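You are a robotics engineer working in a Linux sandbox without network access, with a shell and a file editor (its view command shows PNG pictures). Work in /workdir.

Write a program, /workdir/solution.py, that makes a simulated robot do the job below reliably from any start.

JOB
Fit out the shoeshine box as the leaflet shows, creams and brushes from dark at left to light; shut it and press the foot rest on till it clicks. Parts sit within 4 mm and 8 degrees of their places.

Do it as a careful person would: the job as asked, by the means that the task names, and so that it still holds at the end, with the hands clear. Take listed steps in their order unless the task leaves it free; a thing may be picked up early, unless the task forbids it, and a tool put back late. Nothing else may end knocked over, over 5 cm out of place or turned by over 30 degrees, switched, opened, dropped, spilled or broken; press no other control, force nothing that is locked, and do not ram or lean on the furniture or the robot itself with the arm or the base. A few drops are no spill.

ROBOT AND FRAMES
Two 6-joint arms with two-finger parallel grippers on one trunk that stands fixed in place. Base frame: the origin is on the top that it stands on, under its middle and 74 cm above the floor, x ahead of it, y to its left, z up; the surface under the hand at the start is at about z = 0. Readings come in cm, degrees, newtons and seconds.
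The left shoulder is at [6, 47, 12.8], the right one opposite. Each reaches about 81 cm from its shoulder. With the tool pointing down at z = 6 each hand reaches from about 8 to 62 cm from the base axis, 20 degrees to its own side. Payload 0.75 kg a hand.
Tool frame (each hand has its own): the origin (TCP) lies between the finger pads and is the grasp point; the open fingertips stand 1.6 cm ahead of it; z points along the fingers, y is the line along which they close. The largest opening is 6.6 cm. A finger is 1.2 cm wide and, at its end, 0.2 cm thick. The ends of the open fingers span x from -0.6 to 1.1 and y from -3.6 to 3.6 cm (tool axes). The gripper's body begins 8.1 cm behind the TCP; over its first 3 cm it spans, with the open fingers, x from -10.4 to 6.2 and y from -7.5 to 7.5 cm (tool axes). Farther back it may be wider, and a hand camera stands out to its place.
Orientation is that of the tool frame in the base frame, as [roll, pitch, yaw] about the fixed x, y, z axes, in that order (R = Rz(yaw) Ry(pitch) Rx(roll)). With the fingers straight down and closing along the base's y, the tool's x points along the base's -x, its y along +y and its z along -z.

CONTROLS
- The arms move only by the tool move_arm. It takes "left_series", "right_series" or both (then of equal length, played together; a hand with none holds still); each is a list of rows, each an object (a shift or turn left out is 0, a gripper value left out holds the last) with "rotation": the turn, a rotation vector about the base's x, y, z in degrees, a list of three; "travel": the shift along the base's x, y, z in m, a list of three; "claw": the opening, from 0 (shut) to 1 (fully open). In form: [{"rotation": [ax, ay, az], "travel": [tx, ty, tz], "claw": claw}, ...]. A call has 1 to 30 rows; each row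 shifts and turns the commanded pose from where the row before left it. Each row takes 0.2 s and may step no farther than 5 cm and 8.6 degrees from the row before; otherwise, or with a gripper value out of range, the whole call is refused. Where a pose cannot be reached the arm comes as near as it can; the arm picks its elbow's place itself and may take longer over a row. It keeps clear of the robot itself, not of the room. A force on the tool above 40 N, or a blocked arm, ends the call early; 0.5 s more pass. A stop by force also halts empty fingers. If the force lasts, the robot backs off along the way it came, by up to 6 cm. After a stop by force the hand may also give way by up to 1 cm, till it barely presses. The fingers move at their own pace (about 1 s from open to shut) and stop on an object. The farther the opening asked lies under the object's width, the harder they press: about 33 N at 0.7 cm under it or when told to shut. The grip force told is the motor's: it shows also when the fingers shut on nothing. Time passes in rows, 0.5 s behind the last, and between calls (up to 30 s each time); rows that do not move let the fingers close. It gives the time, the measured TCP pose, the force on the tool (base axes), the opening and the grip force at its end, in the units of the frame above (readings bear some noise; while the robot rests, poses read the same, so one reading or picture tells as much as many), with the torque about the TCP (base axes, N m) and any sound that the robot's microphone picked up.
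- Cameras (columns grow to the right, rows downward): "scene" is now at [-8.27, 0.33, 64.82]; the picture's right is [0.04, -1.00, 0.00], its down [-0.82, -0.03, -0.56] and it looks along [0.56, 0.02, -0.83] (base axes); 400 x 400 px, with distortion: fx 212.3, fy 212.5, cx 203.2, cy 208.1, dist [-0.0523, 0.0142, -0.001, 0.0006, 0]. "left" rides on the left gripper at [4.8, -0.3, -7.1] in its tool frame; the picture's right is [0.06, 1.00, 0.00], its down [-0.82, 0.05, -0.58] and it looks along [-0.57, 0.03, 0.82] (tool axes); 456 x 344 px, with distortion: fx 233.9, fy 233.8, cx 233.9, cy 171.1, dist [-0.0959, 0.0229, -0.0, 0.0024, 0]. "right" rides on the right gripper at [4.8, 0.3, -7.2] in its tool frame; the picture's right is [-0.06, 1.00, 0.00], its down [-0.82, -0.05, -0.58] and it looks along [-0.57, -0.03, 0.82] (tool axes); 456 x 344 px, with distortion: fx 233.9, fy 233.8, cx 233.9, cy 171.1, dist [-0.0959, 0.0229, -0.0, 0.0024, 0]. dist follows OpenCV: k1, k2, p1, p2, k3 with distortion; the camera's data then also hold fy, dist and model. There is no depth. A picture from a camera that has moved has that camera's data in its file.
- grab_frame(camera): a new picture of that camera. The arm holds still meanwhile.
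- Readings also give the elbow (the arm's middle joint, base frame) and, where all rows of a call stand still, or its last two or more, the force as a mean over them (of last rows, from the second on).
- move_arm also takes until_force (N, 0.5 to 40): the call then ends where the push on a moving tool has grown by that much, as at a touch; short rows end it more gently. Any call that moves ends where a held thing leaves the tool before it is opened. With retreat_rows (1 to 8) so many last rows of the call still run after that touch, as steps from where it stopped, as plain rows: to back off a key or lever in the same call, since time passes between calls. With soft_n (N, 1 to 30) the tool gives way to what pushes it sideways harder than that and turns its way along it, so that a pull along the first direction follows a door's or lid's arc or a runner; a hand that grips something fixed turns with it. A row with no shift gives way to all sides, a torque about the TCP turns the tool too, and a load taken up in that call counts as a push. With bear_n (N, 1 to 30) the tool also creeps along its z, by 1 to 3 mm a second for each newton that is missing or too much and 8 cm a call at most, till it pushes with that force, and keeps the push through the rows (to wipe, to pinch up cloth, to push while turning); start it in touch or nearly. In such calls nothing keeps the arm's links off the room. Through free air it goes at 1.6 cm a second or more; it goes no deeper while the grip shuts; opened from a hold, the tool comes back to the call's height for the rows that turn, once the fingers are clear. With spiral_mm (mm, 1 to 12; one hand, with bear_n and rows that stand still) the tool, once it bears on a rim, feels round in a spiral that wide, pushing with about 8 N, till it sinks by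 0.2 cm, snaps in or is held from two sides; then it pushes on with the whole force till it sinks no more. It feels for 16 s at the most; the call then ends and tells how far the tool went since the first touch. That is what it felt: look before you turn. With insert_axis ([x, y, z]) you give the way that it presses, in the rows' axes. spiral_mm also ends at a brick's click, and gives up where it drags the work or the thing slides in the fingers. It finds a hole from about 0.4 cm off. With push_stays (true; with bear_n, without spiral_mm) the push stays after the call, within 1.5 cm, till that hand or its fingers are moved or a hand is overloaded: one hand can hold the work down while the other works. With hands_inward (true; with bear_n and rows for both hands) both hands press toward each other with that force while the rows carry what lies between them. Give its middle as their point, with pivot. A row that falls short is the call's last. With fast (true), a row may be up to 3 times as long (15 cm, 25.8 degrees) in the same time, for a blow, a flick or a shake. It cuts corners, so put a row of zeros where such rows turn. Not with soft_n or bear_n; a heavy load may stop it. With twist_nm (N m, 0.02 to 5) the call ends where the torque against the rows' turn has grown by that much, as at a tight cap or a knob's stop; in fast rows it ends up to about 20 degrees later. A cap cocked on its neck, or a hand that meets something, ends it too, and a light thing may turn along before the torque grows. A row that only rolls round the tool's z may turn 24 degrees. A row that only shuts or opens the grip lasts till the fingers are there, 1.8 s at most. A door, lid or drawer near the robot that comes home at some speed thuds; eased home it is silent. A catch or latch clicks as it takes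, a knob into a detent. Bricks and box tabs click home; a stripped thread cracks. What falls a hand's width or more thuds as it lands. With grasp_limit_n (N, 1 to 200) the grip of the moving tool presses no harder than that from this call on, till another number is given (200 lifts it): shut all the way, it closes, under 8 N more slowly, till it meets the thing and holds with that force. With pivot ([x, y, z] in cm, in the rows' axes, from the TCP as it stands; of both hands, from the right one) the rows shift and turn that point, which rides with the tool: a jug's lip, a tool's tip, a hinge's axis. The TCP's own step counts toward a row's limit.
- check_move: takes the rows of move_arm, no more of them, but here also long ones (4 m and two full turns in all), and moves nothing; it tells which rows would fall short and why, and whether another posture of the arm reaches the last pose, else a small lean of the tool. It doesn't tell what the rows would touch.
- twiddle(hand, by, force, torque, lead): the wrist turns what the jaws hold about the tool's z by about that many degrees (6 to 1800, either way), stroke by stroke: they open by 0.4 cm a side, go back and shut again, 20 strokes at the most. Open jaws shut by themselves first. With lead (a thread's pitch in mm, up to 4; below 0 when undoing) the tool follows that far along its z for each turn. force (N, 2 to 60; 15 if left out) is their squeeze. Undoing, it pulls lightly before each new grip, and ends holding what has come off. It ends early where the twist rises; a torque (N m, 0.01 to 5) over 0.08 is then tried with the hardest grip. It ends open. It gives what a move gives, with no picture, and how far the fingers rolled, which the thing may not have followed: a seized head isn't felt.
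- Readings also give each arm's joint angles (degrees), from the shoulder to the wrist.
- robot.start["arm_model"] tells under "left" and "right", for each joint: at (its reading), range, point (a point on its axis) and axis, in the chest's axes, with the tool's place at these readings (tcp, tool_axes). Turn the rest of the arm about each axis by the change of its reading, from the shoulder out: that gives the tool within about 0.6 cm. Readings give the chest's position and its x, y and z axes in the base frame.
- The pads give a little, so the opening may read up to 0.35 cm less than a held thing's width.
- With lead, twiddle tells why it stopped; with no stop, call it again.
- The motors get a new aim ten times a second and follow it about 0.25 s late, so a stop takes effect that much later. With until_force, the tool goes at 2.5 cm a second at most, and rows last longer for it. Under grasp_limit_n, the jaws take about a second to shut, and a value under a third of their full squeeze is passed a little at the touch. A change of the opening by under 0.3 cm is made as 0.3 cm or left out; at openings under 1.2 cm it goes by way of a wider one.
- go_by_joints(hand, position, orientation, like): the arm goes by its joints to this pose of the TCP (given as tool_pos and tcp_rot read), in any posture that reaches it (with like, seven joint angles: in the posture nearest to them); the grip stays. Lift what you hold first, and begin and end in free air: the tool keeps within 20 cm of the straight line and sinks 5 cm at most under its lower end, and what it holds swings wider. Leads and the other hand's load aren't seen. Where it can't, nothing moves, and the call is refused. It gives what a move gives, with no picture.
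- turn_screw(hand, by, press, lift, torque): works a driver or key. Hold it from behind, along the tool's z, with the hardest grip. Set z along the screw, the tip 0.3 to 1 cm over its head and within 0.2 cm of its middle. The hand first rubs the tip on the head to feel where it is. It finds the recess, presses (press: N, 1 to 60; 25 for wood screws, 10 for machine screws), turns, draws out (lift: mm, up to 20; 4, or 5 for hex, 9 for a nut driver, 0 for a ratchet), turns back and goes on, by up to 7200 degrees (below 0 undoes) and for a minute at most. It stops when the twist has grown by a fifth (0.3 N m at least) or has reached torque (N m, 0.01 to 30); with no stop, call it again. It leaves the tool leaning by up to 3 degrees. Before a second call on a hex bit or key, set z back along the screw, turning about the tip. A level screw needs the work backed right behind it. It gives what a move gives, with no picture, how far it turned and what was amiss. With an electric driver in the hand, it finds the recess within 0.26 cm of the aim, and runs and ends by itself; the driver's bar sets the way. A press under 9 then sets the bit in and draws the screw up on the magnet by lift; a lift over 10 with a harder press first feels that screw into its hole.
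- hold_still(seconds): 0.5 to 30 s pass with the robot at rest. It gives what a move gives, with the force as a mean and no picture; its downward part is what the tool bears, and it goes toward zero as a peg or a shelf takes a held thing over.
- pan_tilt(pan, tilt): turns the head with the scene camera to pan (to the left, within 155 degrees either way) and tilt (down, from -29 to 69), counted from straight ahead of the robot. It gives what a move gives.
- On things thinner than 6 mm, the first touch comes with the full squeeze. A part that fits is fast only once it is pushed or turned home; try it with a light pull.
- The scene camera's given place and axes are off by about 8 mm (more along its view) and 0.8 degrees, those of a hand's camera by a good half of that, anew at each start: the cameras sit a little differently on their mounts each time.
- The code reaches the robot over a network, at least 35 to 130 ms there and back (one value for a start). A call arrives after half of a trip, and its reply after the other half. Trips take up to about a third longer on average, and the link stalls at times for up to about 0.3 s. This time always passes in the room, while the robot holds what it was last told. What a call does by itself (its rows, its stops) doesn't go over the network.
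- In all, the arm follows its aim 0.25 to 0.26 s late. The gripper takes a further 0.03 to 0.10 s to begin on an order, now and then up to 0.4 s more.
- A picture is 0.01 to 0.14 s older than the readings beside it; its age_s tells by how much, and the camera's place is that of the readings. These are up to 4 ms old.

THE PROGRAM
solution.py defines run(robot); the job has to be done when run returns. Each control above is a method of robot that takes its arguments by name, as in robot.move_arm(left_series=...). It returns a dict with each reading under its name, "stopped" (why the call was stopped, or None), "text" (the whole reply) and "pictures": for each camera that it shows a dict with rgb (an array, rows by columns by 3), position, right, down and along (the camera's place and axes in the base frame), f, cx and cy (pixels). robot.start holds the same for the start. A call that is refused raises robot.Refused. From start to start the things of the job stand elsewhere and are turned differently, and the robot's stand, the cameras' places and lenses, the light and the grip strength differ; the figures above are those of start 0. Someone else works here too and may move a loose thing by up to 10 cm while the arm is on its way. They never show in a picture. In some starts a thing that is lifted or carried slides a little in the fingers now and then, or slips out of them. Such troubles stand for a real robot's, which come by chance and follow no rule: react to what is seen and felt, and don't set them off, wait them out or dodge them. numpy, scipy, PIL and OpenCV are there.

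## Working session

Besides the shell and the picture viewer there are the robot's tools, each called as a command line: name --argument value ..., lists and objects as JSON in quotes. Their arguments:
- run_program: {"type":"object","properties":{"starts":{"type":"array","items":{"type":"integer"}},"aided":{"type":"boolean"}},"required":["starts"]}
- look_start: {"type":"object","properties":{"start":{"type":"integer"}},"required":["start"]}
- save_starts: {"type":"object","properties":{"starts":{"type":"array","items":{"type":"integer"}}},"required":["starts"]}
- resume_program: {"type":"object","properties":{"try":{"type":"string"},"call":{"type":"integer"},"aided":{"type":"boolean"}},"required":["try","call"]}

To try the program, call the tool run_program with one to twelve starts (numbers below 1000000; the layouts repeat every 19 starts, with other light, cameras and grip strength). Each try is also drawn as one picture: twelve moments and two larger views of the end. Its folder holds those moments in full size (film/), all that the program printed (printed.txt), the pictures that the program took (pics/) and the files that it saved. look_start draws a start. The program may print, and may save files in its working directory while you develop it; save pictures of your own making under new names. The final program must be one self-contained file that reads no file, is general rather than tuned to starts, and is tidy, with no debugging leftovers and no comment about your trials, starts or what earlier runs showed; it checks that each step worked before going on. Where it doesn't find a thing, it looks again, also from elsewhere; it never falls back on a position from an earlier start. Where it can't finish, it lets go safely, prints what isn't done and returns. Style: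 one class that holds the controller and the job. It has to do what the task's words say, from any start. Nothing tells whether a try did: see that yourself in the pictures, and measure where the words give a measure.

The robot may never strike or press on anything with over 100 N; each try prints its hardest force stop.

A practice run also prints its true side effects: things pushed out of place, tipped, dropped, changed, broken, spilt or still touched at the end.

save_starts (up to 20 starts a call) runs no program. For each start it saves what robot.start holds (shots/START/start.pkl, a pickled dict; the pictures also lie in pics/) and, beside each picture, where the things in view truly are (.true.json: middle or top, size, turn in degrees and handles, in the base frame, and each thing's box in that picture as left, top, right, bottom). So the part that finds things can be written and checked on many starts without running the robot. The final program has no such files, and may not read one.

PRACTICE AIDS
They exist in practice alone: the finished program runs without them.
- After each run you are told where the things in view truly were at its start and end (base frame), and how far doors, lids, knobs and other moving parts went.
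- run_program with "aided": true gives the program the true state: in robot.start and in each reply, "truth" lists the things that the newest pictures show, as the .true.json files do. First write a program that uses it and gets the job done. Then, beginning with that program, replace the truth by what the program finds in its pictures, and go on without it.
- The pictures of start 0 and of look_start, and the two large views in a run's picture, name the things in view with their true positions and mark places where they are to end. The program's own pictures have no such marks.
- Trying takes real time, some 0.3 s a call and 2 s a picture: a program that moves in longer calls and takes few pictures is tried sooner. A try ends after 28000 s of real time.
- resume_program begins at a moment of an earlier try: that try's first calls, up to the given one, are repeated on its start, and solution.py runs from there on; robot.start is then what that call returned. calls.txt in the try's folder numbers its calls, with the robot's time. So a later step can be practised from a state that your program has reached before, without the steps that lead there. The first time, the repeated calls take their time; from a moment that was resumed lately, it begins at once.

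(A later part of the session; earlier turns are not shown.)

```bash
cd /workdir && wc -l src/* && cat build.sh && ls runs | tail -30
```

```text
   129 src/a_geo.py
   253 src/b_model.py
   221 src/c_vision.py
   265 src/d_find.py
   248 src/e_plan.py
   458 src/f_job.py
   197 src/g_move.py
   557 src/h_skill.py
   121 src/z_dev.py
  2449 total
#!/bin/bash
# build.sh [dev 'CKPT=None;LAST=13;SKIP=()']
cd /workdir; cat src/[a-y]_*.py > solution.py
if [ "$1" = dev ]; then echo "CKPT=None;RECOVER=False;LAST=13;SKIP=();DROPS=();EXP=None;$2" >> solution.py; cat src/z_dev.py >> solution.py; fi
python3 -m py_compile solution.py && wc -l solution.py
023_start51
024_start51
025_start56
025_start57
025_start58
025_start59
025_start60
025_start61
025_start62
025_start63
025_start64
025_start65
026_start66
026_start67
026_start68
026_start69
026_start70
026_start71
026_start72
026_start73
027_start67
027_start70
027_start74
027_start75
027_start76
027_start77
027_start78
027_start79
027_start80
027_start81
```

```bash
cd /workdir && cat src/f_job*
```

```text
# ------------------------------------------------------------- the controller

PLAY = 0.7 * np.array([0.25, 0.85, 0.7, 0.2, 0.3, 0.25])  # how far friction holds each joint back
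ARM_DOUBT = (1, 1, 1, 3, 3, 3, 1)  # the offsets of the six joints, and the sag
DRIFT = 0.12 ** 2 * np.array([0.3, 0.5, 0.5, 1, 1, 1, 0.1])  # the variance that a long move adds to these
MOUNT_DOUBT = (0.28, 0.28, 0.4, 0.45, 0.45, 0.45)
HEAD_DOUBT = (0.6, 0.6, 0.9, 0.7, 0.7, 0.7)
PARKED = np.array([0, -5, 72, 0, 85, 0])
LAID_OUT = at(yaw=45)  # things are at first taken to stand upright, with a yaw between -45 and 135
GAZES = ((0, 56), (0, 66), (0, 44), (30, 56), (-30, 56))
PUSH = 1.1  # how far the hand is commanded beyond a touch while it feels a part in
SETBACKS = 8  # for one step, before the job is given up


def sag(arm, q):
    """How hard the hand's weight pulls on each joint."""
    heights = links(arm, q[..., None, :] + 0.01 * np.eye(7, 6, -1))[2][..., 2, 3]
    return (heights[..., :1] - heights[..., 1:]) / 0.01


def tool_reading(reply, name):
    rotation = Rotation.from_euler("xyz", reply[name + "_tcp_rot"], degrees=True)
    return pose(rotation.as_matrix(), reply[name + "_tool_pos"])


def foot_corners(body):
    return body.half * np.array([(1, 1, 0), (-1, 1, 0), (1, -1, 0), (-1, -1, 0)])


def has_slid(thing, planned):
    return norm(twist(at(*-PINCH) @ thing.local @ inv(planned) @ at(*PINCH)) / (0.5, 0.5, 0.5, 4, 4, 4)) > 1


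def in_hand(thing, slide, swing, rock=0.0):
    """The covariance of a held part's pose: it may slide and swing between the pads, and rock if it is round."""
    rock += 0.3 * swing * (thing.body.solids[0].form == "drum")
    return spread((slide, 0.06 * rock, slide, rock, swing, rock), inv(thing.local) @ at(*PINCH))


class ShoeshineJob:
    """Keeps track of the scene, moves the arms and works through the leaflet's steps.

    Whatever goes wrong raises a RuntimeError; the hands then draw back, the scene is
    looked over again, and the step goes on from where things are."""

    def __init__(self, robot):
        self.robot, start = robot, robot.start
        self.random = np.random.default_rng(0)
        self.covariance, self.nodes, self.things = np.zeros((0, 0)), [], []
        self.done, self.setbacks, self.clicked = set(), 0, False
        self.inspections = [range(LID_STEP), range(LID_STEP, len(STEPS))]
        self.troubles = (RuntimeError, ValueError, LookupError, robot.Refused)
        self.moved, self.posts, self.last_seen, self.reached_for, self.surveyed = set(), [], None, None, False
        self.arms = [self.add_arm(name, start) for name in HANDS]
        self.arms[0].other, self.arms[1].other = self.arms[::-1]
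        given = camera(start["pictures"]["scene"]).given
        self.head = self.add_node(None, given, spread(HEAD_DOUBT), name="scene", given=given)
        self.add_thing("table", SHAPES["table"], at(), np.zeros((6, 6)))

    # ------------------------------------------------------------ the filter

    def extend(self, covariance):
        size = len(self.covariance)
        self.covariance = block_diag(self.covariance, covariance)
        return slice(size, len(self.covariance))

    def add_node(self, parent, local, covariance, **fields):
        """A frame whose uncertain pose is given in its parent's frame."""
        node = SimpleNamespace(parent=parent, local=local, index=self.extend(covariance), **fields)
        self.nodes.append(node)
        return node

    def add_thing(self, kind, body, local, covariance):
        """A thing that was lost comes back as the same frame, so what sits on it comes along."""
        lost = [node for node in self.nodes if getattr(node, "kind", None) == kind and node.lost]
        thing = lost[0] if lost else self.add_node(None, local, covariance, kind=kind)
        thing.body, thing.step, thing.lost, thing.sure = body, None, False, kind not in WANTED
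        thing.misses, thing.votes, thing.quality = 0, 0.0, None
        self.things.append(thing)
        return thing

    def forget(self, thing):
        """A thing is not where it was thought to be, and has to be found again."""
        thing.parent, thing.local = None, self.place_of(thing)
        self.last_seen = apply(thing.local, thing.body.centre)[0]
        self.things = [other for other in self.things if other is not thing]
        self.done.discard(thing.step)
        thing.lost = True

    def thing(self, kind):
        for thing in self.things:
            if thing.kind == kind:
                return thing
        raise RuntimeError(f"the {kind} is not to be seen")

    def missing(self):
        return list(WANTED - Counter(thing.kind for thing in self.things))

    def in_doubt(self):
        """The kinds of things that are missing, unsure or moved; with a part in hand, only the large ones."""
        kinds = {*self.missing(), *(thing.kind for thing in self.things if not thing.sure), *self.moved}
        return sorted(kinds & set(LARGE if any(arm.held for arm in self.arms) else WANTED))

    def add_arm(self, name, start):
        arm = arm_geometry(start["arm_model"][name], np.array(start["chest position"]))
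        arm.name, arm.held, arm.width = name, None, start[name + "_gripper_width"]
        arm.index, arm.errors = self.extend(np.diag(np.square(ARM_DOUBT))), np.zeros(7)
        arm.reading = arm.command = solve(arm, tool_reading(start, name))
        arm.lead, arm.side, arm.adrift = np.zeros(6), np.zeros(6), True
        arm.lens = camera(start["pictures"][name])
        arm.mount = inv(tool_reading(start, name)) @ arm.lens.given
        arm.eye = self.add_node(arm, arm.mount, spread(MOUNT_DOUBT), name=name)
        self.refresh(arm)
        return arm

    def offsets(self, arm, q):
        return arm.errors[:6] + arm.errors[6] * sag(arm, q)

    def refresh(self, arm):
        """Where the arm truly is, and how that depends on its errors."""
        arm.angles = arm.reading + self.offsets(arm, arm.reading)
        arm.upper_pose, arm.fore_pose, arm.pose = links(arm, arm.angles)
        moved = links(arm, arm.angles + 0.001 * np.eye(6))[2] @ inv(arm.pose)
        rates = np.array([twist(T) for T in moved]).T / 0.001
        arm.slopes = np.c_[rates, rates @ sag(arm, arm.reading)]

    def note(self, arm, tool):
        """Take in a new reading of the tool's pose; the offsets drift as the joints move."""
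        reading = solve(arm, tool)
        self.loosen(arm, np.diag(DRIFT * min(norm(reading - arm.reading) / 60, 1)))
        arm.reading = reading
        self.refresh(arm)

    def is_arm(self, node):
        return any(node is arm for arm in self.arms)

    def place_of(self, node):
        if node is None:
            return at()
        return node.pose if self.is_arm(node) else self.place_of(node.parent) @ node.local

    def slopes(self, node):
        """How a frame moves, in the base frame, with the filter's errors."""
        if node is None:
            return np.zeros((6, len(self.covariance)))
        H = self.slopes(None if self.is_arm(node) else node.parent)
        H[:, node.index] = node.slopes if self.is_arm(node) else adjoint(self.place_of(node))
        return H

    def relative_slopes(self, node, other):
        return adjoint(inv(self.place_of(node))) @ (self.slopes(node) - self.slopes(other))

    def reset(self, thing, parent, local, covariance):
        thing.parent, thing.local = parent, local
        self.covariance[thing.index] = self.covariance[:, thing.index] = 0
        self.covariance[thing.index, thing.index] = covariance

    def loosen(self, thing, covariance):
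        self.covariance[thing.index, thing.index] += covariance

    def update(self, H, root, u, information):
        change, self.covariance = learnt(self.covariance, H, root, u, information)
        for node in self.nodes:
            node.local = node.local @ motion(change[node.index])
        for arm in self.arms:
            arm.errors = arm.errors + change[arm.index]
            self.refresh(arm)

    # ---------------------------------------------------------------- seeing

    def bodies(self, *without):
        return [(t.body, self.place_of(t)) for t in self.things if all(t is not w for w in without)]

    def arm_bodies(self, arm, grown=0.0):
        return [(fingers_shape(round(arm.width, 1), grown), arm.pose), (link_shape(PALM, 3 * grown), arm.pose),
                (link_shape(FOREARM, 6 * grown), arm.fore_pose),
                (link_shape(UPPER_ARM, 6 * grown), arm.upper_pose)]

    def robot_in_view(self, eye):
        return [item for arm in self.arms
                for item in (self.arm_bodies(arm, 0.06)[:1] if arm.eye is eye else self.arm_bodies(arm, 0.25))]

    def scenery(self, eye, *without):
        """All that a camera may see, in its own frame."""
        return seen_from(self.place_of(eye), self.bodies(*without) + self.robot_in_view(eye))

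    def stray(self, thing):
        """The covariance of what may have happened to a thing unnoticed."""
        if self.is_arm(thing.parent):
            return in_hand(thing, 0.6, 9)
        if thing.parent and HANDLING[thing.kind].gate:
            return spread((0.15, 0.15, 1.0, 4, 1.5, 1), at(*thing.body.centre))
        doubt = (0.4, 0.4, 1.0, 4, 4, 4) if thing.parent else (0.9, 0.9, 0.02, 0.1, 0.1, 3)
        return lying(thing.body, self.place_of(thing), doubt)

    def mishaps(self, thing):
        """Poses far from the expected one: a held part may have swung, a seated one may have stuck."""
        if self.is_arm(thing.parent):
            return at(*PINCH) @ pose(turn(1, np.outer((1, -1), (20, 40, 60, 80)).ravel())) @ at(*-PINCH) @ thing.local
        return shifted(thing.local, np.outer((2, 4), Z)) if thing.parent else []

    def fit_to(self, cam, eye, thing, others, extra=0):
        """Fit a thing to a picture within its doubt; a fit far beyond that has no merit."""
        H, T = self.relative_slopes(thing, eye), inv(self.place_of(eye)) @ self.place_of(thing)
        blur = 0.012 + (0.003 if eye is self.head else 0.0012) * norm(apply(T, thing.body.centre)[0])
        noise = spread([blur] * 3 + [np.degrees(blur / norm(thing.body.half))] * 3, at(*thing.body.centre))
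        fit = align(cam, thing.body, T, H @ self.covariance @ H.T + noise + extra, others)
        if fit:
            fit.slopes, fit.start, fit.leap = H, thing.local, fit.u @ fit.u
            fit.merit = fit.quality * (fit.leap < 25)
        return fit

    def wide_fit(self, cam, eye, thing, others, starts, bar):
        """The best fit from some poses with much doubt, if it beats a bar and the colours agree."""
        expected, fits = thing.local, []
        for start in starts:
            thing.local = start
            fits.append(self.fit_to(cam, eye, thing, others, self.stray(thing)))
        thing.local = expected
        fit = max((f for f in fits if f and f.amount > 10), key=lambda f: f.merit - 0.01 * f.leap, default=None)
        if not fit or fit.merit - 0.01 * fit.leap < bar:
            return None
        old, new = (evidence(cam, thing.body, T, others).gain
                    for T in (inv(self.place_of(eye)) @ self.place_of(thing), fit.pose))
        return fit if new > old - 0.15 else None

    def may_wander(self, thing, eye):
        """Whether a thing is loose and this camera could tell where it went; only the head sees all the leaflet."""
        return thing.parent is None and thing.kind != "board" and (thing.kind != "leaflet" or eye is self.head)

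    def measure(self, cam, eye, thing, keen=False):
        """Learn from a thing's fit, searching more widely if it is poor; its quality is None if little shows.

        Held and seated parts are searched for widely only in a keen look, one that is taken for their sake."""
        others = self.scenery(eye, thing)
        fit = self.fit_to(cam, eye, thing, others)
        merit = fit.merit if fit else 0.0
        poor = fit and fit.amount > 10 and merit < 0.42
        if keen and self.is_arm(thing.parent) or poor and (keen or self.may_wander(thing, eye)):
            starts = (thing.local, *(self.mishaps(thing) if keen and merit < 0.42 else ()))
            bar = max(0.44, merit + 0.1) if keen else max(0.55, merit + 0.2)
            if wider := self.wide_fit(cam, eye, thing, others, starts, bar):
                fit, merit, thing.local = wider, wider.merit, wider.start
                self.loosen(thing, self.stray(thing))
        if merit > 0.33:
            self.update(fit.slopes, fit.root, fit.u, fit.information)
        thing.quality = merit * (merit > 0.33) if fit and fit.amount > 8 else None

    def look(self, eye, last=None, keen=False):
        """Take a picture and measure all things in it, the surest first and the one that matters last."""
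        cam = camera(self.robot.grab_frame(camera=eye.name)["pictures"][eye.name])
        if eye is self.head:
            eye.local, eye.given = cam.given @ inv(eye.given) @ eye.local, cam.given
        else:
            self.note(eye.parent, cam.given @ inv(eye.parent.mount))
        balance(cam, self.scenery(eye))
        for thing in sorted(self.things[1:], key=lambda t: (t is last, t.kind != "box", -norm(t.body.half))):
            self.measure(cam, eye, thing, keen and thing is last)
        for thing in [thing for thing in self.things if thing.kind in WANTED and self.may_wander(thing, eye)]:
            if thing.quality == 0:
                self.question(cam, eye, thing)
            elif thing.quality and not thing.sure and eye is not self.head:
                self.confirm(cam, eye, thing)
        return cam

    def question(self, cam, eye, thing):
        """A loose thing does not fit the picture: see whether it stands elsewhere or is gone."""
        view, T, others = self.place_of(eye), self.place_of(thing), self.scenery(eye, thing)
        here = evidence(cam, thing.body, inv(view) @ T, others)
        if here.pixels < 60 or here.share < 0.2:
            return

        def ground(points, margin):
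            return np.where(norm(points[:, :2] - T[:2, 3]) < 14 + margin, 0, -np.inf)

        rests = shifted(T, -T[:3, 3] * (1, 1, 0))[None]
        fit = find(sight(cam, view, others), thing.body, rests, ground)
        if convincing(fit, thing.kind):
            if apart(thing.body, T, fit.rest) > 1.5:
                self.moved.add(thing.kind)
                thing.sure, thing.votes = False, 0.0
            self.adopt(eye, thing, fit)
        elif here.gain < -0.3:
            thing.sure = False

    def adopt(self, eye, thing, fit):
        """Put a thing where a search has found it; of ways round that look alike, it keeps its former one."""
        flip = flip_toward(thing.body, fit.rest, self.place_of(thing), self.whim(np.zeros(4)))
        rest = fit.rest @ flip
        tilt = 0.08 if rest[2, 2] > 0.999 else 2
        self.reset(thing, None, rest, lying(thing.body, rest, (4, 4, tilt / 4, tilt, tilt, 15)))
        H, slack = self.relative_slopes(thing, eye), 0.1 + 0.015 * norm(thing.body.half)
        root = np.linalg.cholesky(H @ self.covariance @ H.T + spread([slack] * 3 + [1.5] * 3, at(*thing.body.centre)))
        error = twist(inv(rest) @ fit.place @ flip)
        self.update(H, root, np.linalg.solve(root, error), 1e3 * np.eye(6))

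    def ground(self, kinds):
        """A function for the height of the topmost of these things under points."""
        floors = [(t.body.solids[0], self.place_of(t)) for t in self.things if t.kind in kinds]

        def heights(points, margin):
            levels = np.full(len(points), -np.inf)
            for floor, T in floors:
                over = (np.abs(apply(inv(T), points) - floor.centre)[:, :2] < floor.half[:2] + margin).all(1)
                levels[over] = np.maximum(levels[over], T[2, 3] + floor.centre[2] + floor.half[2])
            return levels
        return heights

    def sought(self, kind):
        """The body, the attitudes and the ground with which a missing thing is searched for."""
        if kind in ("board", "leaflet") or kind == "box" and self.surveyed:
            return SHAPES[kind], at()[None], self.ground(["table"] + ["board"] * (kind == "box"))
        if self.surveyed:
            return SHAPES[kind], rests_of(kind), self.ground(("table", "board", "box", "lid"))
        body = shape(SHAPES[kind].solids + STANDS[kind].solids) if kind in STANDS else SHAPES[kind]
        return body, at()[None], self.ground(["board"])

    def spot(self, cam, eye, kinds):
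        """Search a picture for missing things; the best explanations are taken first."""
        while kinds := [kind for kind in kinds if kind in self.missing()]:
            seen = sight(cam, self.place_of(eye), self.scenery(eye))
            wants = {kind: self.sought(kind) for kind in kinds}
            fits = {kind: find(seen, *wants[kind]) for kind in kinds}
            kinds = sorted((k for k in kinds if convincing(fits[k], k)), key=lambda k: -fits[k].score)
            for kind in kinds:
                body, fit = wants[kind][0], fits[kind]
                if kind == kinds[0] or evidence(cam, body, fit.pose, self.scenery(eye)).gain > 0.7 * fit.seen.gain:
                    self.adopt(eye, self.add_thing(kind, body, LAID_OUT, np.zeros((6, 6))), fit)

    def spot_again(self, pictures, eye):
        """Search the latest pictures together for missing things; gives a place worth another look, if any."""
        while self.missing():
            sights = [sight(cam, view, seen_from(view, self.bodies() + robot)) for cam, view, robot in pictures]
            fits = [(fit, kind) for kind in self.missing()
                    if (fit := find_together(sights, *self.sought(kind))) and fit.promising]
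            if not fits:
                break
            fit, kind = max(fits, key=lambda each: each[0].score)
            if not fit.sure or fit.views < 3:
                return apply(fit.place, SHAPES[kind].centre)[0]
            thing = self.add_thing(kind, SHAPES[kind], LAID_OUT, np.zeros((6, 6)))
            self.adopt(eye, thing, fit)
            thing.sure = True
        return None

    def confirm(self, cam, eye, thing):
        """Judge a thing by a further picture, also the other way round."""
        seen = SimpleNamespace(cam=cam, view=self.place_of(eye), others=self.scenery(eye, thing))
        T = self.place_of(thing)
        fit, two_ways = judge(seen, thing.body, T), apart(thing.body, T, turned_round(thing.body, T)) > 0.6
        turned = two_ways and judge(seen, thing.body, turned_round(thing.body, T))
        if fit and turned:
            thing.votes += fit.score - turned.score
            if thing.votes < 0:
                thing.votes, fit = -thing.votes, turned
                self.adopt(eye, thing, fit)
        thing.sure = convincing(fit, thing.kind, 0.6) and (not two_ways or thing.votes > 0.1 * fit.score)

    def check_mount(self, arm, cam):
        """The open fingers show where the camera sits on the hand."""
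        H = -adjoint(inv(arm.pose)) @ (self.slopes(arm.eye) - self.slopes(arm))
        fit = align(cam, fingers_shape(round(arm.width, 2), sections=2), inv(arm.eye.local),
                    H @ self.covariance @ H.T + spread([0.02] * 3 + [0.1] * 3), [])
        if fit and fit.quality > 0.3:
            self.update(H, fit.root, fit.u, fit.information)

    def go_and_see(self, target, last=None):
        """Bring a free hand's camera high over a point, not where it has just been, and take a picture."""
        obstacles = self.bodies() + [(OVER_BOARD, self.place_of(self.thing("board")))]
        best = (np.inf, None, None)
        for arm in (arm for arm in self.arms if not arm.held):
            tools = viewpoints(arm.eye.local, target, (23, 28), (10, 25, 40)).reshape(-1, 4, 4)
            costs = (reach_cost(arm, [tools], WIDEST, obstacles, (1.5, 4)) + self.random.uniform(0, 0.6, len(tools))
                     + 0.003 * norm(solve(arm, tools) - PARKED)
                     + sum(np.exp(-(norm(tools[:, :3, 3] - post) / 12) ** 2) for post in self.posts[-3:]))
            best = min(best, (costs.min(), arm, tools[costs.argmin()]), key=lambda option: option[0])
        if best[1] is None:
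            return self.look(self.head, last, keen=True), self.head
        _, arm, tool = best
        self.posts.append(tool[:3, 3])
        self.park(arm.other)
        self.set_opening(arm, WIDEST)
        self.travel(arm, solve(arm, tool))
        return self.look(arm.eye, last, keen=True), arm.eye

    def overview(self):
        """Find the large things with the head's camera, turning the head if need be."""
        for thing in [thing for thing in self.things if thing.kind == "leaflet" and not thing.sure]:
            self.forget(thing)
        for pan, tilt in 2 * GAZES:
            if not set(LARGE[:2]) & set(self.missing()):
                return
            self.robot.pan_tilt(pan=pan, tilt=tilt)
            cam = self.look(self.head)
            for kind in LARGE:
                if kind == "board" or "board" not in self.missing():
                    self.spot(cam, self.head, [kind])
            for thing in self.things[:0:-1]:
                self.measure(cam, self.head, thing)
                thing.sure |= thing.kind in LARGE[:2]
        raise RuntimeError("the board or the leaflet is not to be seen")

    def search_points(self):
        """Where to look for missing things: near the last sight first, then all over the board."""
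        board = self.place_of(self.thing("board"))[:3, 3]
        points = [board + (x, y, 2) for x, y in ((0, 27), (0, -24), (3, 0), (9, 22), (9, -8), (-8, 25), (-8, -5))]
        if self.last_seen is not None:
            near = self.last_seen * (1, 1, 0) + np.array([(0, 0, 2), (0, 10, 2), (0, -10, 2), (9, 0, 2), (-9, 0, 2)])
            points = [*near, *points, *(board + (x, y, 0) for x in (-20, 10) for y in (-42, -15, 15, 45))]
        return points

    def take_stock(self):
        """Look around until all things are found, and each is borne out by further pictures."""
        self.overview()
        points, pictures, hint, hints = self.search_points(), [], None, 0
        for count in range(2 * len(points) + 12):
            self.overview()
            self.moved.clear()
            if not self.in_doubt():
                return
            unsure = [thing for thing in self.things if not thing.sure and thing.kind in self.in_doubt()]
            doubted = unsure[0] if unsure and (count >= 3 or self.surveyed or not self.missing()) else None
            if doubted:
                target = apply(self.place_of(doubted), doubted.body.centre)[0]
            elif hint is not None and hints < 4:
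                target, hints = hint, hints + 1
            else:
                target, points, hints = points[0], points[1:] + points[:1], 0
            cam, eye = self.go_and_see(target, doubted)
            if doubted and not doubted.sure:
                doubted.misses += 1
                if doubted.misses > (2 if doubted.quality else 0):
                    self.forget(doubted)
                    points = self.search_points() if self.surveyed else points
            if self.surveyed:
                pictures = pictures[-3:] + [(cam, self.place_of(eye), self.robot_in_view(eye))]
                hint = self.spot_again(pictures, eye)
            else:
                if eye.parent:
                    self.check_mount(eye.parent, cam)
                self.spot(cam, eye, list(WANTED))
        raise RuntimeError("not found: " + ", ".join(self.in_doubt()))

    def survey(self):
        """Find everything for the first time; from then on a stand is a thing of its own."""
        for arm in self.arms:
            self.check_mount(arm, arm.lens)
        self.take_stock()
        for thing in [thing for thing in self.things if thing.kind in STANDS]:
            thing.body = SHAPES[thing.kind]
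            self.add_thing("stand", STANDS[thing.kind], thing.local, spread((0.15, 0.15, 0.02, 0.1, 0.1, 0.5)))
        self.surveyed = True

    def check_scene(self):
        if self.in_doubt():
            raise RuntimeError("not where it was: " + ", ".join(self.in_doubt()))
```

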